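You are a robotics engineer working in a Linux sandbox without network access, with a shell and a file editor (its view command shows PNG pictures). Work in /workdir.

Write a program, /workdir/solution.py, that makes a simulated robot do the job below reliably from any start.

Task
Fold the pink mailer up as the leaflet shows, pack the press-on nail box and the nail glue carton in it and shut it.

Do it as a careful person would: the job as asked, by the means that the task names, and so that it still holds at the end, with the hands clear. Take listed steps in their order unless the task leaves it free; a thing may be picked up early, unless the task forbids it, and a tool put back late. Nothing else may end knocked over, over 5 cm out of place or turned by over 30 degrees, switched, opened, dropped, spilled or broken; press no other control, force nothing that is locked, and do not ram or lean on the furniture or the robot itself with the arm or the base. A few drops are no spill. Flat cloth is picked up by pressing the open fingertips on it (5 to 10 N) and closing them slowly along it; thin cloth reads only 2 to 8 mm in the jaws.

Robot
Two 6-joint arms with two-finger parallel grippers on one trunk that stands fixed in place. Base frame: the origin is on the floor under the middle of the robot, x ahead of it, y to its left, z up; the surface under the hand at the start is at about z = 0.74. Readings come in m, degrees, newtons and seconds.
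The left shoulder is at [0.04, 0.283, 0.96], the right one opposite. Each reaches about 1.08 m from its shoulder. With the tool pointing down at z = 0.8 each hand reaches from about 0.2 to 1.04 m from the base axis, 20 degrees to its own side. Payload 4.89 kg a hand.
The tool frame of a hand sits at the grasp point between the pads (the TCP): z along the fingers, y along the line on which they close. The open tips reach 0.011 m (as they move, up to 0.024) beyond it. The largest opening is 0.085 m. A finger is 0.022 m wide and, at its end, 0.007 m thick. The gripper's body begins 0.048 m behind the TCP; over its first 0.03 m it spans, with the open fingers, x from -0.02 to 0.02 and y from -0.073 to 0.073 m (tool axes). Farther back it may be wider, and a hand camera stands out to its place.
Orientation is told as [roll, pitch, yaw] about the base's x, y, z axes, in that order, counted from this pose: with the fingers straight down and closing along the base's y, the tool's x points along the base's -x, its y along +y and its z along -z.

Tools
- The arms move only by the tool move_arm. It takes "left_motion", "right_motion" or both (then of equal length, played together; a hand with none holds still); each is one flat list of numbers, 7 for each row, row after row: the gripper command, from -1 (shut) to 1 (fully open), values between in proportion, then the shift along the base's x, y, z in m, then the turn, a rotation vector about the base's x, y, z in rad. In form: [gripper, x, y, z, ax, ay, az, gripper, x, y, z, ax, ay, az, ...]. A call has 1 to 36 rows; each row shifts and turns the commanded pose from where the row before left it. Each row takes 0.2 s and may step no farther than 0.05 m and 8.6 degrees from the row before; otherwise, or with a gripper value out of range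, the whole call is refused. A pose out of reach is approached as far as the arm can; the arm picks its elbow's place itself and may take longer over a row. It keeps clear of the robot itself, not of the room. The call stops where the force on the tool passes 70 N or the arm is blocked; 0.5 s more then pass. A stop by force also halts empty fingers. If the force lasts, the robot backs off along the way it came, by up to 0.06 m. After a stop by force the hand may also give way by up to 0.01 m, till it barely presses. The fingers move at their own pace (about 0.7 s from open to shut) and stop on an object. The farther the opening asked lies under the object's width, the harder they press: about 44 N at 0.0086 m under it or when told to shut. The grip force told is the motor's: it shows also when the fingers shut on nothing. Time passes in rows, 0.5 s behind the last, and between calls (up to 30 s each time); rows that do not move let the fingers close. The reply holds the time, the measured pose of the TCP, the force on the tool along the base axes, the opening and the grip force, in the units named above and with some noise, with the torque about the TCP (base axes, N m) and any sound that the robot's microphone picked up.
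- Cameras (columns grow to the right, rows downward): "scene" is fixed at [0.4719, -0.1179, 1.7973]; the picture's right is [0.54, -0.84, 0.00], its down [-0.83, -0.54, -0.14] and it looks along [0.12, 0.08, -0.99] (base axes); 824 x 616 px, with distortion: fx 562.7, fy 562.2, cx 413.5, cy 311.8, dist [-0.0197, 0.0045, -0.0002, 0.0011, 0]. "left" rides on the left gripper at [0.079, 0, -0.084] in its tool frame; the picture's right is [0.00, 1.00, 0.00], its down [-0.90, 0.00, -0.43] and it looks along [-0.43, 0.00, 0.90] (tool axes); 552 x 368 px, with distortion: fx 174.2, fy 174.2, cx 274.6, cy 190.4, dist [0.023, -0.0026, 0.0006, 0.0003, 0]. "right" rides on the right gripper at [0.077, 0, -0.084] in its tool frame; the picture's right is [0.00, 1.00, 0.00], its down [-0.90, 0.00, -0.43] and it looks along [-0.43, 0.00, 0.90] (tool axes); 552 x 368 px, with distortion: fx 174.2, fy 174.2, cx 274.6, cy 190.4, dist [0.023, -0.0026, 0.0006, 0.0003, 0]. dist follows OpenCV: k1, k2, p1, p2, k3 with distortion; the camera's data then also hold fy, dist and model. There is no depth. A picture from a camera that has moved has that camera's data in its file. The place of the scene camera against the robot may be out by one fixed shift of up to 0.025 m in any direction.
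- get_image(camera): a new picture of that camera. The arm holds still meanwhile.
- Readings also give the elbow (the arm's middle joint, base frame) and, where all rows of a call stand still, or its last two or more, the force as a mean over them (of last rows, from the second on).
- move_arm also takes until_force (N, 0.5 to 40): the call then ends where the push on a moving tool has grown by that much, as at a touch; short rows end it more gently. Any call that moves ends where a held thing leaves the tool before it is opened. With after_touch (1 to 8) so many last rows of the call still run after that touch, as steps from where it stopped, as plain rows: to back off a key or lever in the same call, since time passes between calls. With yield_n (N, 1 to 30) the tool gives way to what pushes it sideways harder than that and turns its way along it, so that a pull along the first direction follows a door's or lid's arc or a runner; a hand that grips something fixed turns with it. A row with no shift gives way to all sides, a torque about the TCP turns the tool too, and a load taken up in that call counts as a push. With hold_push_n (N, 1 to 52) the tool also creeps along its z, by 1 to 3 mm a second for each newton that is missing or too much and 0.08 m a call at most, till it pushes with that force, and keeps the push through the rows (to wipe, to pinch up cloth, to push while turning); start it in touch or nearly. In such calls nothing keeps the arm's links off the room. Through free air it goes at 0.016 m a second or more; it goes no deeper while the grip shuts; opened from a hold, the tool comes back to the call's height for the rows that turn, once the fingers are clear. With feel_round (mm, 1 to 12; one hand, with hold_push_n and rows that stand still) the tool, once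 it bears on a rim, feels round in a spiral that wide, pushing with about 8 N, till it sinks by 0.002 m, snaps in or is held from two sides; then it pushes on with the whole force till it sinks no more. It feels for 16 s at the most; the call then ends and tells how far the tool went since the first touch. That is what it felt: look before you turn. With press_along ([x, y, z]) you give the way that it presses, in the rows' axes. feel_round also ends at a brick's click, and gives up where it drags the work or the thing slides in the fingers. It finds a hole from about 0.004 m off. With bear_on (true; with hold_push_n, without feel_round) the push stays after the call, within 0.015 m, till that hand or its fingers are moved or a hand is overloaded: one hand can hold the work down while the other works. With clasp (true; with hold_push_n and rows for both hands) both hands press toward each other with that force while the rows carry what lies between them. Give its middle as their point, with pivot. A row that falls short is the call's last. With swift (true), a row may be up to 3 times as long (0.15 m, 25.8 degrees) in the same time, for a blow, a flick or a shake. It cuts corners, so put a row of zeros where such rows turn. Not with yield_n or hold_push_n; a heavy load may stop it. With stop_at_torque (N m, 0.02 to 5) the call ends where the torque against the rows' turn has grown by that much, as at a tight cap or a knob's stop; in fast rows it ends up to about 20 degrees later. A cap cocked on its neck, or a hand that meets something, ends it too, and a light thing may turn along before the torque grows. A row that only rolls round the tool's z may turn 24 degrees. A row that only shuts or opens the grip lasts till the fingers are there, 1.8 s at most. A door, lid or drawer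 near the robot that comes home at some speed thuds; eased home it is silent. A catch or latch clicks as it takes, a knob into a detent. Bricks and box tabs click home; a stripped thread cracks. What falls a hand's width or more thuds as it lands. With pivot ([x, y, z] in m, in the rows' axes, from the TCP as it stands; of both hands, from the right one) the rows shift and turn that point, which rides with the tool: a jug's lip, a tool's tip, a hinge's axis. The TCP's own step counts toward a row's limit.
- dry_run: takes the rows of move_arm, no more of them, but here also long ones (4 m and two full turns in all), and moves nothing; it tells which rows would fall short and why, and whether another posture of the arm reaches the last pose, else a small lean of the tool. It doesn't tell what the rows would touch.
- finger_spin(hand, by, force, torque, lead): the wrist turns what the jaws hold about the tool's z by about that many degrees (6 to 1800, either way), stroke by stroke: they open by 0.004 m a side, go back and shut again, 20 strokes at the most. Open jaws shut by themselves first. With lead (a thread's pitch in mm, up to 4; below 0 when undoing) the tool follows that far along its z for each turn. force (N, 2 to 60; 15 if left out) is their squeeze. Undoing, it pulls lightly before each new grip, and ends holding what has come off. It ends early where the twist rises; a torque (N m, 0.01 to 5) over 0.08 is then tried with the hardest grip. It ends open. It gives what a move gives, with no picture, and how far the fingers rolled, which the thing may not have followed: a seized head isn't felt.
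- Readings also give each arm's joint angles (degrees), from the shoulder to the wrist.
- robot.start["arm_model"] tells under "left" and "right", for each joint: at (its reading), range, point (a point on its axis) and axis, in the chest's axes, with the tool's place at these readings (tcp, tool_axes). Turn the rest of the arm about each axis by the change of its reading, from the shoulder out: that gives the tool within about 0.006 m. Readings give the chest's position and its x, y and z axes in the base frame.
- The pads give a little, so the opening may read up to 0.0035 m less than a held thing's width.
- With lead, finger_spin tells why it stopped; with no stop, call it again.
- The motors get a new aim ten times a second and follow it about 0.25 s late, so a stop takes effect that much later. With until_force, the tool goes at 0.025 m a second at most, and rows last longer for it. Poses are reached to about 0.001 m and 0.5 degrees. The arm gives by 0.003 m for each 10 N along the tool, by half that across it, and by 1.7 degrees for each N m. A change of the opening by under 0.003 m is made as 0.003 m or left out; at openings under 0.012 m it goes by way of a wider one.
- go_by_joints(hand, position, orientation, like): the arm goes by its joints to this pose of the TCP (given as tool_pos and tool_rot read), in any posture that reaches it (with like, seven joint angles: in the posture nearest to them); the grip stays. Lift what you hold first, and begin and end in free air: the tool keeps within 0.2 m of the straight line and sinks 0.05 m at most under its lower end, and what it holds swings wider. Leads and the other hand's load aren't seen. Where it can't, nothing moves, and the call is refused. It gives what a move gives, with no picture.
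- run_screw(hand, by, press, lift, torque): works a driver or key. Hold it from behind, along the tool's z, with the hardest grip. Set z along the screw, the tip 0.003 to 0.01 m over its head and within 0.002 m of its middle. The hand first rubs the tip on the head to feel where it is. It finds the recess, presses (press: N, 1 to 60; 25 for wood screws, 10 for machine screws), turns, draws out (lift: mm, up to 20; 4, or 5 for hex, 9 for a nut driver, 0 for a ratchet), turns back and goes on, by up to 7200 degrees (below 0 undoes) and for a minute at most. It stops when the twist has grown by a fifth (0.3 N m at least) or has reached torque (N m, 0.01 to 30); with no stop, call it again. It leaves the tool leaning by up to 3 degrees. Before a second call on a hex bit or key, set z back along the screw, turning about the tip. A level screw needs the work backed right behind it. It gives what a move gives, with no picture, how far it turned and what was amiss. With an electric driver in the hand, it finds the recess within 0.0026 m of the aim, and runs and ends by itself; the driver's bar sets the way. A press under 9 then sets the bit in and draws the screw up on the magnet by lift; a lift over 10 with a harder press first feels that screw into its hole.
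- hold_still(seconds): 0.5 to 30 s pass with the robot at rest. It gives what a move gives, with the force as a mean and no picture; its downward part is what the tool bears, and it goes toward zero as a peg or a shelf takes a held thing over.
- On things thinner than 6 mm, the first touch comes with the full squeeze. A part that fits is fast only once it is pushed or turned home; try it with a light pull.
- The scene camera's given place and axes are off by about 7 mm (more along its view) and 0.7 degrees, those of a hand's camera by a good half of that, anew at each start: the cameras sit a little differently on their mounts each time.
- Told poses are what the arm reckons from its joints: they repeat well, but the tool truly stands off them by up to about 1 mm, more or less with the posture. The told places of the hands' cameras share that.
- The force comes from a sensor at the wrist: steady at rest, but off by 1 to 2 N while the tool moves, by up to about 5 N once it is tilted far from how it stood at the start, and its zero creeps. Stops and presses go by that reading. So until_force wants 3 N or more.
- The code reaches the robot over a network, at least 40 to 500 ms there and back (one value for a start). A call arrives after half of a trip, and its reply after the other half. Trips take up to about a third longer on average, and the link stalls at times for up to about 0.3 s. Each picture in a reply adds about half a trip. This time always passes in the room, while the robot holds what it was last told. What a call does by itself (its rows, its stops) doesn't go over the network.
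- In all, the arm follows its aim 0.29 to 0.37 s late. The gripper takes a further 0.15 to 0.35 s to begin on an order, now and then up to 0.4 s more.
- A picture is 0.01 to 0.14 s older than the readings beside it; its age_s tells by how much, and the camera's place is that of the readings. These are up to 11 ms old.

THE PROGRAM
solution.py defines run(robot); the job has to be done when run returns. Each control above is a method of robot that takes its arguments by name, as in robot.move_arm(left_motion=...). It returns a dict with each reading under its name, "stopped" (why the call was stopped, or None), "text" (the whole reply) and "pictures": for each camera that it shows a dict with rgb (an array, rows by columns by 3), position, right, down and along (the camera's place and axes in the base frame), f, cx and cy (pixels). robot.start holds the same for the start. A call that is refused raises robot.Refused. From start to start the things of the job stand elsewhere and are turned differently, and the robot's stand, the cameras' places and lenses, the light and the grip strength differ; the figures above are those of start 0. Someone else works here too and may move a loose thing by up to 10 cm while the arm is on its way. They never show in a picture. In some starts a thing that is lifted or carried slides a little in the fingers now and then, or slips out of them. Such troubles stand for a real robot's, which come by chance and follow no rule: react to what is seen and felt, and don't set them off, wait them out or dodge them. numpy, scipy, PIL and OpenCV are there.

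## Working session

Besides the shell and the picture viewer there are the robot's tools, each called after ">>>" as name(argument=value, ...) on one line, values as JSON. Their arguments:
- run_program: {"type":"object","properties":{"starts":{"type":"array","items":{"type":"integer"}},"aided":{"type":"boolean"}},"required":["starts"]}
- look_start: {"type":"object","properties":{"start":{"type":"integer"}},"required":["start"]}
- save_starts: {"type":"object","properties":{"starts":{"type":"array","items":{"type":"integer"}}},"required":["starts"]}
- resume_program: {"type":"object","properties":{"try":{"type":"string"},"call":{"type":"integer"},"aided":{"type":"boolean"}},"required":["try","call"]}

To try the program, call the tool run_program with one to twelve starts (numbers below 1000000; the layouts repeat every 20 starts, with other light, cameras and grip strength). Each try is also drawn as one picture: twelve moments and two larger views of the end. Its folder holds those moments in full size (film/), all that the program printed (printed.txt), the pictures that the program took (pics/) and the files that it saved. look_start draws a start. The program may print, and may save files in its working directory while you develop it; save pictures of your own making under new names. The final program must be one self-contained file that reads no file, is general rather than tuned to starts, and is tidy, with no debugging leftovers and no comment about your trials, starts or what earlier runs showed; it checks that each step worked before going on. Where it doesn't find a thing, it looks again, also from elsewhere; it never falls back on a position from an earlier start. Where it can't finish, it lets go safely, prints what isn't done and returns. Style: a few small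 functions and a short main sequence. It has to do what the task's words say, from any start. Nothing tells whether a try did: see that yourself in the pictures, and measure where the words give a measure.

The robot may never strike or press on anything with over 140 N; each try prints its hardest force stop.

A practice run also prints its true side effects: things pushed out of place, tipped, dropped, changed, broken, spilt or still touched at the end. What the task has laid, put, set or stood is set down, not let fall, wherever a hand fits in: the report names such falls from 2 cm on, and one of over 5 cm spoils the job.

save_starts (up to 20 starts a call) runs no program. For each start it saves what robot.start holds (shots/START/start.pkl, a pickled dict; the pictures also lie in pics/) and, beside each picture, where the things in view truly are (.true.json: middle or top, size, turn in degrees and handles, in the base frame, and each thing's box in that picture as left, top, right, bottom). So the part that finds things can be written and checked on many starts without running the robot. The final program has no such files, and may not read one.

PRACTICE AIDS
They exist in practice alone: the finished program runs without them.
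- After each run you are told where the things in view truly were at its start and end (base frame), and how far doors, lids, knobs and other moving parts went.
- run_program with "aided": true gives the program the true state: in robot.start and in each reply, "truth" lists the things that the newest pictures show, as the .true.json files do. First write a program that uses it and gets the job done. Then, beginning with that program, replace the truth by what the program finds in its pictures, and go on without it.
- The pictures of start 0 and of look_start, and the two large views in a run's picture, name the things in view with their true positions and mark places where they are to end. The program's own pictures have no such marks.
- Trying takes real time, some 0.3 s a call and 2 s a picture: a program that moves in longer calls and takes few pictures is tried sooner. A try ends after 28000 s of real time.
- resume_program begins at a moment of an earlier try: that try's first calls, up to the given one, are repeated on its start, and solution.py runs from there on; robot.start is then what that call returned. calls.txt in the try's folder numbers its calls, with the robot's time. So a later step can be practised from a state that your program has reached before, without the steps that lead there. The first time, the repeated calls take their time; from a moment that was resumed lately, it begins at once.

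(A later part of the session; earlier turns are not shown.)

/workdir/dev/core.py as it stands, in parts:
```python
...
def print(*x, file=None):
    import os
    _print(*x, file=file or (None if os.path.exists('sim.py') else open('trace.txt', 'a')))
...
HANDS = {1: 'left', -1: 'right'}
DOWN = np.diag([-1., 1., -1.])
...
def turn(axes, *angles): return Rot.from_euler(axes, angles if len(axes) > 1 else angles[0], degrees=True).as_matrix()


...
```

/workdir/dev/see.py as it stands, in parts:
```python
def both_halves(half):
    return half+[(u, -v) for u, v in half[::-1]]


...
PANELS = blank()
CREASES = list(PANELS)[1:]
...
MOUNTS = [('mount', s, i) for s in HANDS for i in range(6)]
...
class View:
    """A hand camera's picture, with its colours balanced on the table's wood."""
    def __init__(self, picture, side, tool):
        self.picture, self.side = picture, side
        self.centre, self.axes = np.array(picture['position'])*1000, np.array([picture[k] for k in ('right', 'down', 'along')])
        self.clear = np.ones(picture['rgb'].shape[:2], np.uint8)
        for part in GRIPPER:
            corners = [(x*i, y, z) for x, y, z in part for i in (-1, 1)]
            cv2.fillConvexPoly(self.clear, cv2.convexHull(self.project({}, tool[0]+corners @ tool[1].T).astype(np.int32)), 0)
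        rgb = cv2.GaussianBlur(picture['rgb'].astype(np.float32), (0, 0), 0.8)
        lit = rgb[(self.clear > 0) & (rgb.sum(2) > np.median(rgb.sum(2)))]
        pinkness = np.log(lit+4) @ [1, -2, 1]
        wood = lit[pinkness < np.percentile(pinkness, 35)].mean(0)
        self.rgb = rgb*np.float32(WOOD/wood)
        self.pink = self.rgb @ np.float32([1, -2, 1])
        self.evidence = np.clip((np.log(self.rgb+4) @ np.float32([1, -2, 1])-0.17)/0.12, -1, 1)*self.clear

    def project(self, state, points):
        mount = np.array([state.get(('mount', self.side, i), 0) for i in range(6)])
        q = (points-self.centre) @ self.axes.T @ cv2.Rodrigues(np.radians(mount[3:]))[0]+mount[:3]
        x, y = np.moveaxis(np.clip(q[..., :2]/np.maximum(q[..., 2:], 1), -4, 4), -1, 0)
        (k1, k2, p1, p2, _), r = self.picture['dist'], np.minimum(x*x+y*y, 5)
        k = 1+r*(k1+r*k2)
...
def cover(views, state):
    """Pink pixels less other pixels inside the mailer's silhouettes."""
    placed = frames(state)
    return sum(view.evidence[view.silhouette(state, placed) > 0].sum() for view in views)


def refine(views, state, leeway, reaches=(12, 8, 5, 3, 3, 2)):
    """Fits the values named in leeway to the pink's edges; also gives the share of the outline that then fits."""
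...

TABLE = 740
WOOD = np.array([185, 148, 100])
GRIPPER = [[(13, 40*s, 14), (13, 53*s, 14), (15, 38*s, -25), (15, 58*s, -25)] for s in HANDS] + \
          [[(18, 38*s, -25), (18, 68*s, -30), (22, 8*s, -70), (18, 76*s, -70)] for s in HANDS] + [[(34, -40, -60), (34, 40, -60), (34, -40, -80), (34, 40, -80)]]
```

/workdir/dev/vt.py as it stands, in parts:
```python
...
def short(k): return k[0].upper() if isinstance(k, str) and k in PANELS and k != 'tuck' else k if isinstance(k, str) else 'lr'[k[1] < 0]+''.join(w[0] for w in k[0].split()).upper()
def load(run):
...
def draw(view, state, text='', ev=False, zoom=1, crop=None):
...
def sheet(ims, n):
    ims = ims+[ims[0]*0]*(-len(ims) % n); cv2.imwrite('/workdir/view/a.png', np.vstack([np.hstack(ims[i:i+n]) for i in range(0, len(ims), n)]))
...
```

```bash
cd /workdir/dev; python3 - <<'E'
s=open('see.py').read()
s=s.replace('''

TABLE = 740''','''

def search(views, state, shift, twist):
    """Tries places and turns on ever finer grids round the given ones."""
    for scale in (1, 0.3):
        grid = itertools.product(*(np.linspace(-size, size, int(size/pitch)*2+1)*scale for size, pitch in ((shift, 25), (shift, 25), (twist, 12))))
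        state = max(({**state, 'x': state['x']+x, 'y': state['y']+y, 'yaw': state['yaw']+yaw} for x, y, yaw in grid), key=lambda tried: cover(views, tried))
        shift, twist = 75, 36
    return state


def follow(views, before, hoped, leeway):
    """Fits the mailer to the pictures, when its creases may be as before, as hoped, or anywhere else."""
    guesses = [{**hoped, **{key: hoped[key]+k*(before[key]-hoped[key]) for key in CREASES}} for k in (0, 0.2, 0.45, 0.7, 1)]
    guesses = [refine(views, guess, PLACE, (12, 8, 5))[0] for guess in guesses]
    state = max(guesses, key=lambda guess: cover(views, guess)-GAIN*(guess is not guesses[0]))
    for key in CREASES*2:
        angles = np.clip(state[key]+np.array([0, 8, -8, 16, -16, 25, -25, 35, -35, 50, -50, 70, -70, 90, -90]), -20*(key == 'lid'), 105)
        gains = [cover(views, {**state, key: angle})-GAIN*(angle != angles[0])-abs(angle-angles[0]) for angle in angles]
        if np.argmax(gains):
            state = refine(views, {**state, key: angles[np.argmax(gains)]}, PLACE, (5, 3))[0]
    return refine(views, state, {**PLACE, **{key: 6 if abs(state[key]) > 4 or key in ('front', 'lid') else 1 for key in CREASES}, **leeway})


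GAIN = 40
PLACE = {'x': 30, 'y': 30, 'yaw': 10}
TABLE = 740''')
open('see.py','w').write('import itertools\n'+s)
E
cat > vt2.py <<'E'
exec(open('/workdir/dev/vt.py').read())
def track(run, verbose=True):
    looks=load(run); st={**{k: 0. for k in CREASES+MOUNTS}, **looks[2]['truth']}
    st,q=refine([v for L in looks[:3] for v in L['views']], st, {**PLACE, **{k: (3,3,8,.3,.3,.3)[k[2]] for k in MOUNTS}})
    T={**{k:0. for k in CREASES}, **looks[2]['truth']}; out=[]
    for L in looks[3:]:
        if L['tag'] in ('tip','enter','down','good'):
            T.update(L['truth']) if L['tag']=='good' else 0
            continue
        hoped={**st, 'tilt':0, **{k:v for k,v in L['expected'].items() if abs(v-T[k])>1e-3 and k!='tilt'}}; lee={}
        if L['tag']=='hooked': hoped.update(tilt=4.5,back=2,lid=1); lee={'tilt':2,'back':3}
        t=time.time(); st,q=follow(L['views'],st,hoped,lee); T.update(L['truth'])
        e={k:st[k]-v for k,v in L['truth'].items()}
        print(f"{L['n']} {L['tag'][:11]:11s} q{q:.2f} {e['x']:+.1f} {e['y']:+.1f} {e['yaw']:+.1f} |", *[f"{short(k)}{st[k]:.0f}/{L['truth'][k]:.0f}" for k in e if k not in PLACE and abs(e[k])>3.5]) if verbose else 0
        out.append((L,st))
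    return out
if __name__=='__main__':
    for r in sys.argv[1:]:
        print('==',r); out=track(r); pickle.dump([s for L,s in out],open(f'/tmp/fit_{r}.pkl','wb'))
E
time (python3 vt2.py 030_start7 030_start0 030_start4 > /tmp/o1 & python3 vt2.py 030_start9 030_start11 030_start18 > /tmp/o2; wait); cat /tmp/o1 /tmp/o2
```

```text
== 030_start7
07 raise_front q0.96 -1.2 -1.3 -0.2 |
10 hooked      q0.95 -1.6 +0.0 -0.2 |
11 raise_back  q0.93 -0.9 -0.7 -0.1 |
13 centre      q0.89 -1.2 -1.0 -0.1 |
15 bend_front  q0.89 -1.5 -0.7 -0.4 |
17 fold_ears   q0.88 -1.0 -0.5 +0.0 |
19 fold_ears   q0.88 -0.9 -0.5 +0.1 |
21 flap        q0.91 -1.7 -0.1 -0.1 | lFE84/80
22 roll_side   q0.94 -1.1 -0.2 -0.1 | rT86/81 lFE84/78 lBE81/76
24 roll_side   q0.92 -1.4 -0.1 -0.2 | rT87/81 lT86/81
26 lean_lid    q0.94 -1.2 -0.5 -0.1 | rT88/81 lT87/81 lFE84/90 rFE93/90
29 pack        q0.93 -1.3 -0.4 -0.1 | rT88/81 lT87/81 lFE84/90 rFE94/90
32 pack        q0.93 -0.8 -0.6 -0.2 | rT90/81 lT88/81 lFE84/90 rFE95/90
34 fold_wing   q0.90 -1.9 -0.9 -0.1 | rT91/81 lT89/81 lFE85/90 rFE95/90
36 fold_wing   q0.93 -1.5 -0.3 +0.0 | rT91/81 lT89/81 lFE85/90 rFE96/90
38 tuck        q0.86 -1.5 -0.1 +0.2 | lT90/82 lFE86/90 tuck51/56 rT91/81
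41 shut        q0.95 -1.4 -0.3 -0.1 | lT91/83 rT90/81 lFE85/90 rFE97/90
== 030_start0
07 raise_front q0.95 +1.8 -1.4 -0.1 |
09 raise_front q0.95 +1.9 -1.2 -0.1 |
12 hooked      q0.96 +1.3 -0.9 -0.7 |
13 raise_back  q0.92 +1.5 -1.6 -0.1 |
15 centre      q0.94 +1.1 -1.3 -0.2 |
17 bend_front  q0.91 +1.6 -1.4 +0.3 |
19 fold_ears   q0.90 +1.4 -1.4 -0.3 |
21 fold_ears   q0.90 +1.5 -1.9 -0.2 |
23 flap        q0.88 +2.0 -1.5 -0.2 |
24 roll_side   q0.92 +2.2 -1.3 +0.2 | rI44/70 rT60/38 lFE83/75
26 roll_side   q0.92 +2.3 -1.5 -0.2 | rI48/72 rT50/29 lFE83/78 rFE84/88
28 centre      q0.93 +1.6 -1.2 -0.1 | rI53/72 rT44/29 lFE83/78
== 030_start4
07 raise_front q0.96 -1.4 -0.0 +0.5 |
10 hooked      q0.94 -1.3 +0.6 +0.1 |
11 raise_back  q0.95 -1.6 +0.2 +0.2 |
13 centre      q0.96 -1.0 +0.0 -0.2 |
15 bend_front  q0.94 -1.9 +0.7 +0.3 |
17 fold_ears   q0.95 -1.5 +0.5 +0.2 |
19 fold_ears   q0.94 -1.7 +0.2 +0.1 |
21 flap        q0.93 -2.2 +0.7 +0.0 | lFE83/79
22 roll_side   q0.89 -1.6 +0.7 +0.4 | rI29/70 rT58/39 lFE83/61
24 roll_side   q0.90 -1.7 +0.5 +0.5 | rI37/70 rT67/39 lFE82/61
== 030_start9
07 raise_front q0.96 -0.2 +0.8 +0.6 |
09 raise_front q0.95 +0.5 +0.3 +0.2 |
12 hooked      q0.94 -0.5 +1.0 -0.4 |
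13 raise_back  q0.92 +0.3 +0.5 -0.1 |
15 centre      q0.94 +0.0 +0.9 +0.0 |
17 bend_front  q0.93 +0.0 +0.4 +0.7 |
19 fold_ears   q0.91 -0.7 +1.2 +0.3 |
21 fold_ears   q0.90 +0.3 +0.9 +0.2 | lFE82/78
23 flap        q0.92 -0.7 +1.2 -0.2 | lFE83/78
24 roll_side   q0.95 -0.5 +0.5 +0.1 | rT86/80 lFE83/78 rI95/99
26 roll_side   q0.94 -0.2 +1.1 +0.4 | lT86/82 rT87/80 rI95/99
28 lean_lid    q0.95 -0.2 +1.3 +0.3 | lT86/82 rT90/80 lFE85/90
31 pack        q0.94 -0.5 +1.3 +0.3 | lT87/82 rT91/80 lFE85/90
34 pack        q0.94 -0.7 +0.7 +0.5 | lT87/82 rT91/80 lFE85/90
36 fold_wing   q0.96 -0.3 +0.9 +0.2 | rT92/80 lT88/82 rI95/99
38 fold_wing   q0.93 -0.1 +1.0 +0.1 | lT88/82 rT92/80 rI95/99
40 tuck        q0.89 -1.3 +0.6 +0.5 | lT89/82 F81/89 rT92/80
43 shut        q0.99 -0.2 +1.2 +0.3 | lT90/82 rT92/80 rI95/99 rFE94/90
47 shut        q0.99 -1.0 +1.1 +0.3 | rW96/92 lW97/92 rT91/80 rFE97/90 rI95/99 lI97/89
== 030_start11
07 raise_front q0.97 +1.8 -0.4 -0.1 |
10 hooked      q0.94 +1.6 -1.1 -0.3 |
11 raise_back  q0.92 +2.3 -0.5 +0.3 |
13 centre      q0.89 +2.1 -0.8 +0.1 | tuck6/1
15 bend_front  q0.87 +2.2 -0.2 -0.4 |
17 fold_ears   q0.86 +1.4 -0.8 -0.2 |
19 fold_ears   q0.85 +1.5 -0.4 -0.2 |
21 flap        q0.86 +0.6 -1.7 +0.2 |
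22 roll_side   q0.92 +2.0 -0.7 -0.0 | lT86/82 rFE81/73
24 roll_side   q0.91 +2.0 +0.0 -0.1 | lT86/82 lBE84/90 rBE73/78
26 lean_lid    q0.93 +1.3 -0.3 -0.4 | lT87/82 lFE85/90 lBE83/90
29 pack        q0.92 +1.3 -0.2 -0.3 | lT88/82 lFE86/90 lBE84/90
32 pack        q0.93 +1.4 -0.5 -0.1 | lT90/82 lBE83/90
34 fold_wing   q0.93 +1.4 -1.1 +0.0 | lT90/82 lFE85/90 lBE83/90
36 fold_wing   q0.94 +2.2 -0.1 -0.2 | lT90/82 lFE86/90 lBE84/90
38 tuck        q0.77 +1.8 -0.5 -0.3 | rFE83/76 rBE77/73 rO67/1 rT85/21 rI95/-1 F81/90
41 shut        q0.96 +1.9 -1.1 -0.1 | lT91/82 lFE82/90 rFE33/61 lBE84/90 rBE55/77
43 roll_side   q0.96 +1.6 -0.8 -0.4 | lW95/91 lT90/82 lFE83/90 rFE33/61 lBE84/90 rBE55/77 F87/91
45 centre      q0.98 +2.3 -1.5 -0.2 | rW96/91 lW97/91 lT90/82 rFE33/61 lFE83/90 rBE53/77 lBE84/90
== 030_start18
07 raise_front q0.98 -1.3 -0.1 -0.7 |
09 raise_front q0.97 -1.1 -0.1 -0.6 |
12 hooked      q0.96 -0.4 +0.0 +0.0 |
13 raise_back  q0.93 -0.7 -0.2 -0.7 |
15 centre      q0.92 -1.0 -0.1 -0.4 |
17 bend_front  q0.91 -0.8 -0.8 +0.2 |
19 fold_ears   q0.90 -1.2 -0.4 -0.2 |
21 fold_ears   q0.91 -0.9 -0.1 -0.3 | lFE82/78
23 flap        q0.88 -0.8 -0.3 -0.4 | lFE83/78
24 roll_side   q0.96 -1.0 -0.9 -0.5 | rT86/81 lFE83/74
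26 roll_side   q0.94 -1.1 -0.1 -0.1 | rT87/81 lFE85/79
28 roll_side   q0.89 -1.0 +0.0 +0.0 | rT88/81 lFE85/79
real	1m20.108s
user	2m21.717s
sys	0m0.747s
```

```bash
cd /workdir/dev; cat > /tmp/c.py <<'E'
exec(open('/workdir/dev/vt.py').read())
ims=[]
for run,n in (('030_start4','22'),('030_start0','24')):
    looks=[L for L in load(run)[3:] if L['tag'] not in ('tip','enter','down','good')]; fits=pickle.load(open(f'/tmp/fit_{run}.pkl','rb'))
    for L,st in zip(looks,fits):
        if L['n']==n:
            for v in L['views']:
                im=np.clip(v.rgb*1.3,0,255).astype(np.uint8)[60:240,170:390,::-1]
                ims+=[cv2.resize(im,None,fx=2.5,fy=2.5,interpolation=cv2.INTER_CUBIC),draw(v,st,'fit',zoom=2.5,crop=(170,60,390,240)),draw(v,{**st,**{k:x for k,x in L['truth'].items() if k in CREASES}},'truth',zoom=2.5,crop=(170,60,390,240))]
sheet(ims[:9],3)
E
python3 /tmp/c.py
```

```text
(no output)
```

View /workdir/view/a.png

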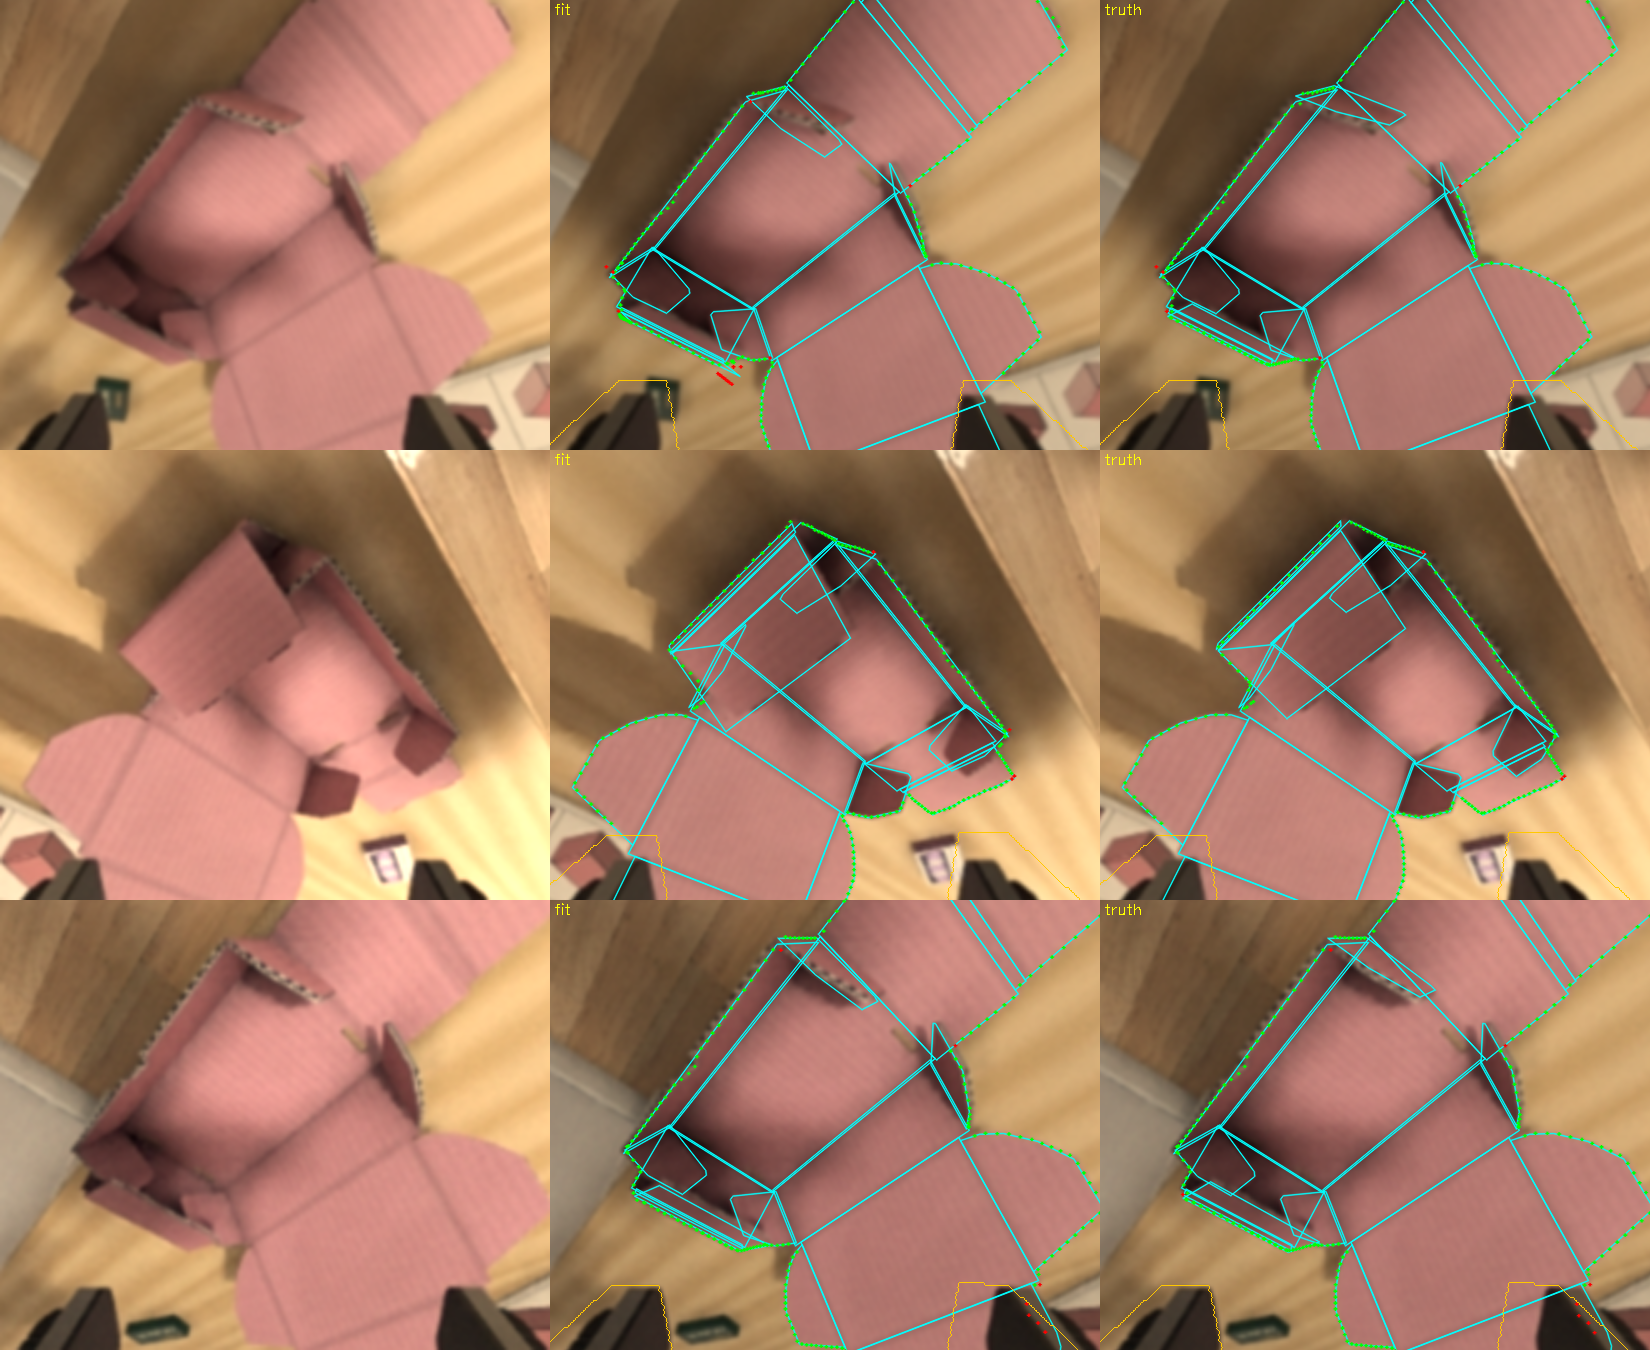

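```bash
cd /workdir/dev; cat > /tmp/c.py <<'E'
exec(open('/workdir/dev/vt.py').read())
ims=[]
for run,ns in (('030_start7',('28','31','32')),('030_start9',('34',)),('030_start11',('31',))):
    for L in load(run):
        if L['n'] in ns:
            v=L['views'][-1]; l=np.log(v.rgb+4); r,g,b=l.transpose(2,0,1)
            f=lambda m: np.repeat(np.uint8(127+127*np.clip(m,-1,1))[...,None],3,2)
            im=np.uint8(np.clip(v.rgb,0,255))[...,::-1]
            ims+=[x[20:250,110:440] for x in (im,f((g-r-.1)/.15),f((b-r+.2)/.1),f(np.minimum((b-r+.2)/.1,(r+b-2*g-.2)/.1)), f((l.mean(2)-4.3)/.3))]
sheet(ims,5)
E
python3 /tmp/c.py
```

```text
(no output)
```

View /workdir/view/a.png

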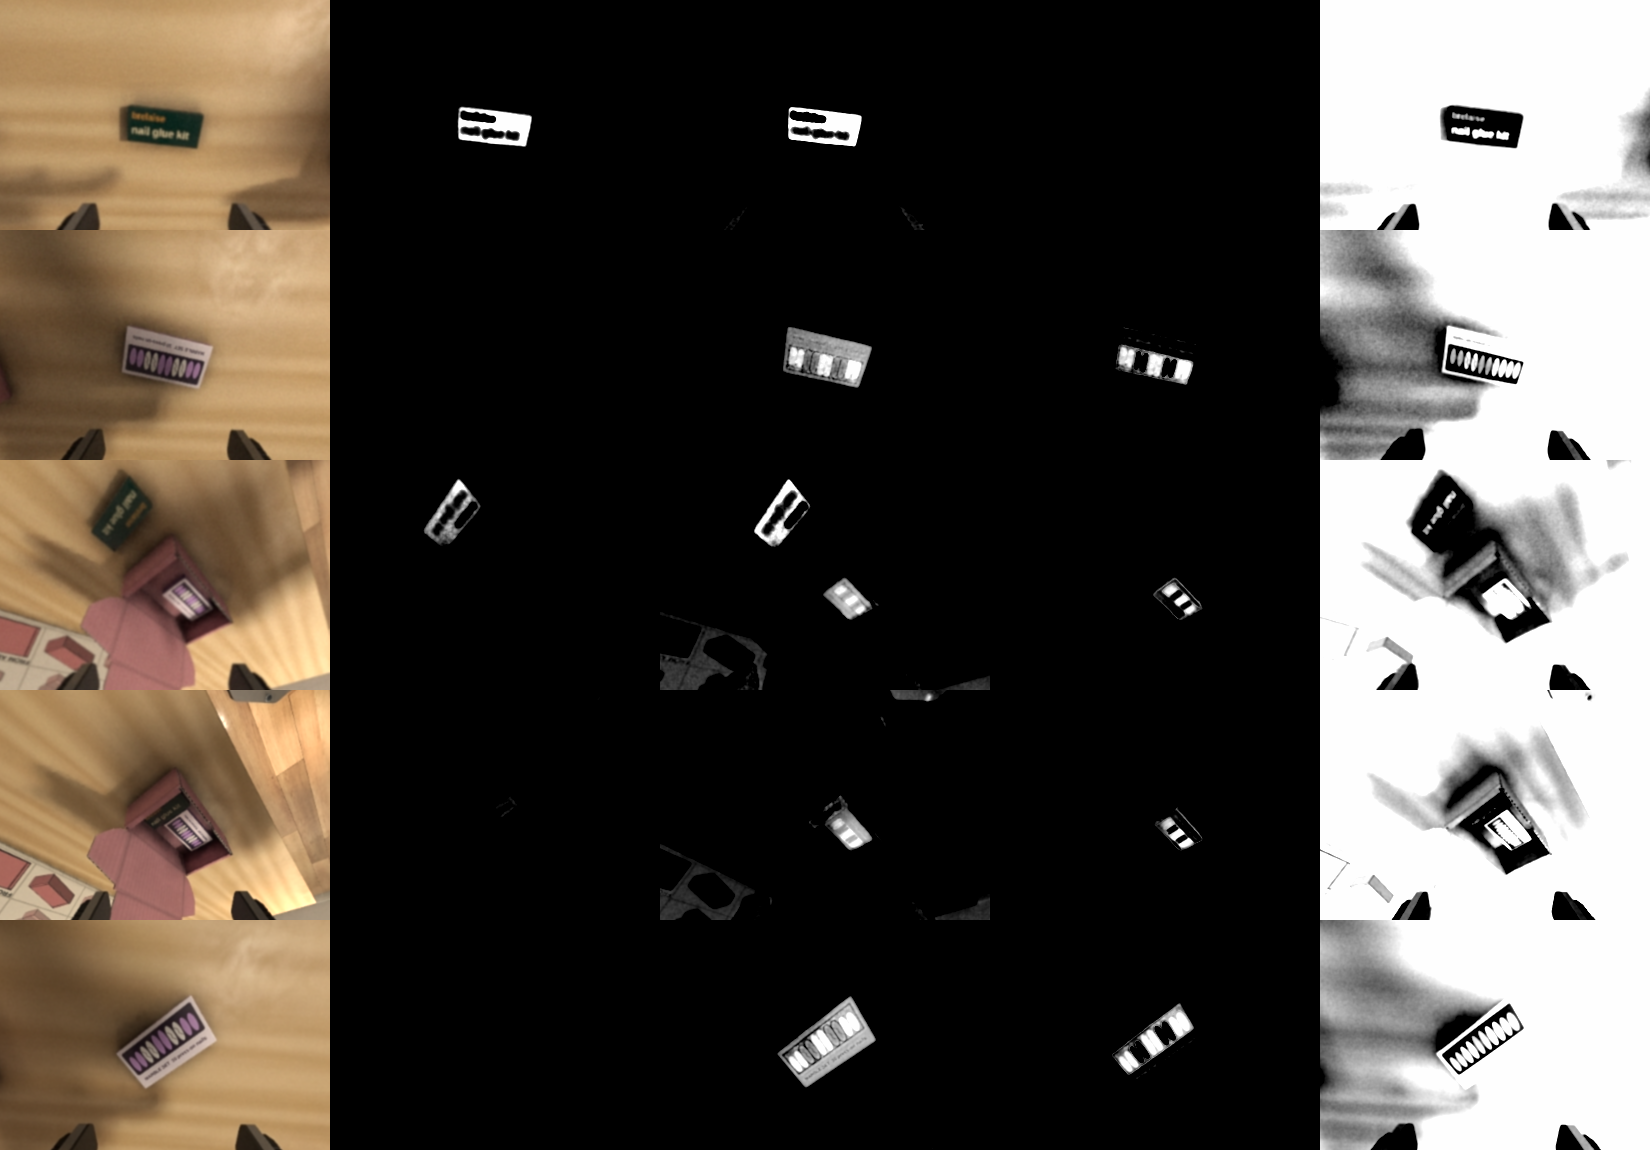

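```bash
cd /workdir/dev; python3 - <<'E'
s=open('see.py').read()
s=s.replace('''        self.rgb = rgb*np.float32(WOOD/wood)
        self.pink = self.rgb @ np.float32([1, -2, 1])
        self.evidence = np.clip((np.log(self.rgb+4) @ np.float32([1, -2, 1])-0.17)/0.12, -1, 1)*self.clear
''','''        self.rgb = rgb*np.float32(WOOD/wood)
        self.pink = self.rgb @ np.float32([1, -2, 1])
        r, g, b = np.log(self.rgb+4).transpose(2, 0, 1)
        def likely(*signs):
            return np.clip(np.min(signs, 0)/0.12, -1, 1)
        self.evidence = likely(r+b-2*g-0.17)*self.clear
        purple = likely(b-r+0.2, r+b-2*g-0.25)
        self.colours = {0: self.evidence, -1: likely(g-r+0.1, 4.6-g), 1: np.maximum(likely(2*(b-r+0.3), r-g, r-4), 2*purple+1)}
''')
s=s.replace('''

def search(''','''

def spot(views, state, thing, outlines, z, near, span, cell, turns):
    """Matches a flat shape to a map of this thing's colour at height z; gives the score, x, y and yaw."""
    reach = max(np.linalg.norm(outline, axis=1).max() for outline in outlines)+12
    half, edge = int(reach/cell), int((span+reach)/cell)
    x, y = np.meshgrid(*(centre+cell*np.arange(-edge, edge+1) for centre in near))
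    ground = np.stack([x, y, np.full(x.shape, TABLE+z)], -1)
    chart = np.max([cv2.remap(np.where(view.clear, view.colours[thing], -1), np.float32(view.project(state, ground)), None,
                              cv2.INTER_LINEAR, borderValue=-1) for view in views], 0)
    chart = cv2.morphologyEx(chart, cv2.MORPH_CLOSE, cv2.getStructuringElement(cv2.MORPH_ELLIPSE, (int(6/cell)*2+1,)*2))
    found = []
    for yaw in turns:
        shape = np.zeros((2*half+1,)*2, np.uint8)
        for outline in outlines:
            cv2.fillConvexPoly(shape, np.int32((outline @ turn('z', -yaw)[:2, :2]/cell+half)*8), 1, shift=3)
        ring = cv2.dilate(shape, cv2.getStructuringElement(cv2.MORPH_ELLIPSE, (int(9/cell)*2+1,)*2))-shape
        _, score, _, (i, j) = cv2.minMaxLoc(cv2.matchTemplate(chart, np.float32(shape/shape.sum()-0.5*ring/ring.sum()), cv2.TM_CCORR))
        found.append((score, x[j+half, i+half], y[j+half, i+half], yaw))
    return max(found)


def search(''')
open('see.py','w').write(s)
E
cat > /tmp/c.py <<'E'
exec(open('/workdir/dev/vt.py').read())
import json
G={-1:('nail glue carton',85,40),1:('press-on nail box',100,54)}
def good(views,st,side,near,span,cell,z=17):
    return spot(views,st,side,[np.array(both_halves([(-G[side][1]/2,G[side][2]/2),(G[side][1]/2,G[side][2]/2)]))],z,near,span,cell,range(-90,90,3 if cell<2 else 6))
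def err(f,t,per=180): return f'{f[0]:.2f}({f[1]-t["centre"][0]*1000:+.0f},{f[2]-t["centre"][1]*1000:+.0f},{(f[3]-t["yaw"]+per/2)%per-per/2:+.0f})'
OUT=[np.array(p[3]) for p in PANELS.values()]
for s in range(20):
    st=pickle.load(open(f'/workdir/shots/{s}/start.pkl','rb')); T={}
    for c in ('scene','left','right'):
        for t in json.load(open(f'/workdir/shots/{s}/pics/000_{c}.true.json'))['things']: T[t['name']]=t
    V=[View(st['pictures'][h],k,(np.array(st[h+'_tool_pos'])*1000,turn('xyz',*st[h+'_tool_rot'])@DOWN)) for k,h in HANDS.items()]
    t=time.time(); f=spot(V,{},0,OUT,3,(500,0),400,6,range(-180,180,4)); m=dict(T['pink mailer']); m['yaw']+=90
    print(s,err(f,m,360),*[err(good(V,{},k,(550,0),550,3),T[G[k][0]]) for k in G],f'{time.time()-t:.1f}s')
for r in (7,9,11,0):
    run=f'030_start{r}'; st=pickle.load(open(f'/tmp/fit_{run}.pkl','rb'))[0]; T={}
    for L in load(run):
        T.update(L['things'])
        if L['tag'] in ('survey','good','pack','lean_lid','fold_wing','shut'):
            print(run,L['n'],L['tag'],*[err(good(L['views'],st,k,(550,0),550,3),T[G[k][0]]) for k in G])
E
python3 /tmp/c.py
```

```text
0 1.23(+0,+1,+1) 1.15(-3,-6,-1) 1.69(-9,+6,+2) 0.2s
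1 1.33(+6,+1,+0) 1.10(-5,+2,+3) 1.63(+5,-3,+1) 0.1s
2 0.80(+7,-10,+2) 1.24(+4,-7,+0) 1.22(+2,-4,+2) 0.1s
3 1.29(-1,-1,+1) 1.25(-5,-1,-4) 1.65(-7,-4,+0) 0.1s
4 1.32(-2,+2,-1) 1.21(+0,+3,-2) 1.28(-4,-3,+2) 0.1s
5 1.24(-5,+5,-2) 1.15(-2,+3,+0) 1.62(-4,+6,+0) 0.1s
6 1.25(+2,-2,+0) 1.25(+0,+0,-3) 1.47(+2,-5,-2) 0.1s
7 1.27(-6,+4,+0) 1.07(-3,+24,+8) 1.59(-2,+0,+1) 0.1s
8 1.32(+5,+0,+1) 1.12(+5,+6,+3) 2.02(+1,+3,+1) 0.1s
9 1.35(+3,+2,+0) 1.01(+2,+5,+2) 1.68(-4,+3,+2) 0.1s
10 1.24(+2,+7,-2) 0.99(+1,+5,+2) 1.76(-4,+5,+4) 0.1s
11 0.85(+43,+42,-14) 0.12(+311,+175,-58) 1.75(-7,+2,-2) 0.2s
12 1.28(+2,-5,+1) 1.24(-3,-2,+3) 1.78(+0,+1,+0) 0.1s
13 1.23(+2,-2,-1) 1.19(+0,+3,-1) 1.33(+0,+2,+1) 0.1s
14 1.32(-3,-3,-1) 1.04(-11,+20,-3) 1.63(-3,-8,-2) 0.1s
15 1.29(+4,+10,-1) 1.24(+1,+4,-4) 1.76(-5,+1,+2) 0.1s
16 1.12(+1,-1,+2) 1.23(+2,-2,-1) 1.65(+1,-1,-2) 0.1s
17 1.28(-2,-2,+1) 1.12(-7,+6,-1) 1.68(-3,-6,+0) 0.1s
18 1.34(-2,-3,+0) 1.16(+2,+3,+4) 1.66(-5,-8,+1) 0.1s
19 1.24(+0,-5,+0) 1.10(+2,+3,+1) 1.39(-2,+0,+2) 0.1s
030_start7 01 survey 1.09(+0,+3,+2) 1.56(+1,-3,+1)
030_start7 26 lean_lid 0.62(-9,+25,-10) 0.83(-2,-9,+1)
030_start7 28 good 1.24(-3,-2,+2) 0.56(+235,-240,+25)
030_start7 29 pack 1.15(-2,-1,-1) 0.81(+601,-9,+13)
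030_start7 31 good -0.21(+19,+449,+77) 1.60(+1,+0,+1)
030_start7 32 pack 1.15(-2,-1,-7) 1.66(+0,-2,+1)
030_start7 34 fold_wing 1.15(-2,-1,-7) 1.73(-1,-2,+0)
030_start7 36 fold_wing 1.17(-2,-1,-1) 1.72(-1,-1,+0)
030_start7 41 shut 1.17(-2,+2,-1) 0.79(+502,+65,+84)
030_start9 01 survey 1.08(-1,+5,+2) 1.80(-4,-3,+2)
030_start9 28 lean_lid 1.02(-1,+5,-4) 1.66(-4,+0,+2)
030_start9 30 good 1.28(+2,+2,+2) 0.18(+242,-549,-64)
030_start9 31 pack 0.44(-394,-380,+80) 1.70(-4,+0,+2)
030_start9 33 good -0.17(+104,+325,+56) 1.81(-1,+0,+2)
030_start9 34 pack 0.37(-395,-373,+82) 1.59(+1,-1,+2)
030_start9 36 fold_wing 0.33(-397,-418,+82) 1.65(-1,+2,+3)
030_start9 38 fold_wing 0.32(-393,-386,+82) 1.65(-1,+1,+3)
030_start9 43 shut 0.33(-399,-451,+82) 0.74(-309,-524,-15)
030_start9 47 shut 0.29(-397,-439,+82) 0.65(-313,-527,-15)
030_start11 01 survey 1.12(+2,+1,-4) 1.53(+2,-1,-2)
030_start11 26 lean_lid 0.67(-1,+22,-4) 1.33(-1,-10,+4)
030_start11 28 good 1.23(+2,-2,+2) -0.18(+308,-466,+82)
030_start11 29 pack 0.43(-7,+3,-2) 1.29(-1,-10,+4)
030_start11 31 good -0.32(-10,+351,-56) 1.62(+2,+2,-2)
030_start11 32 pack 0.42(-5,+2,-1) 0.86(-5,-18,+21)
030_start11 34 fold_wing 0.37(-5,+2,-1) 0.81(+472,-48,+57)
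030_start11 36 fold_wing 0.40(-5,+2,-1) 0.81(+472,-48,+57)
030_start11 41 shut 0.29(-396,+448,-77) 0.81(-278,-849,-39)
030_start0 01 survey 1.01(-6,+18,+5) 1.58(+0,-3,+2)
```

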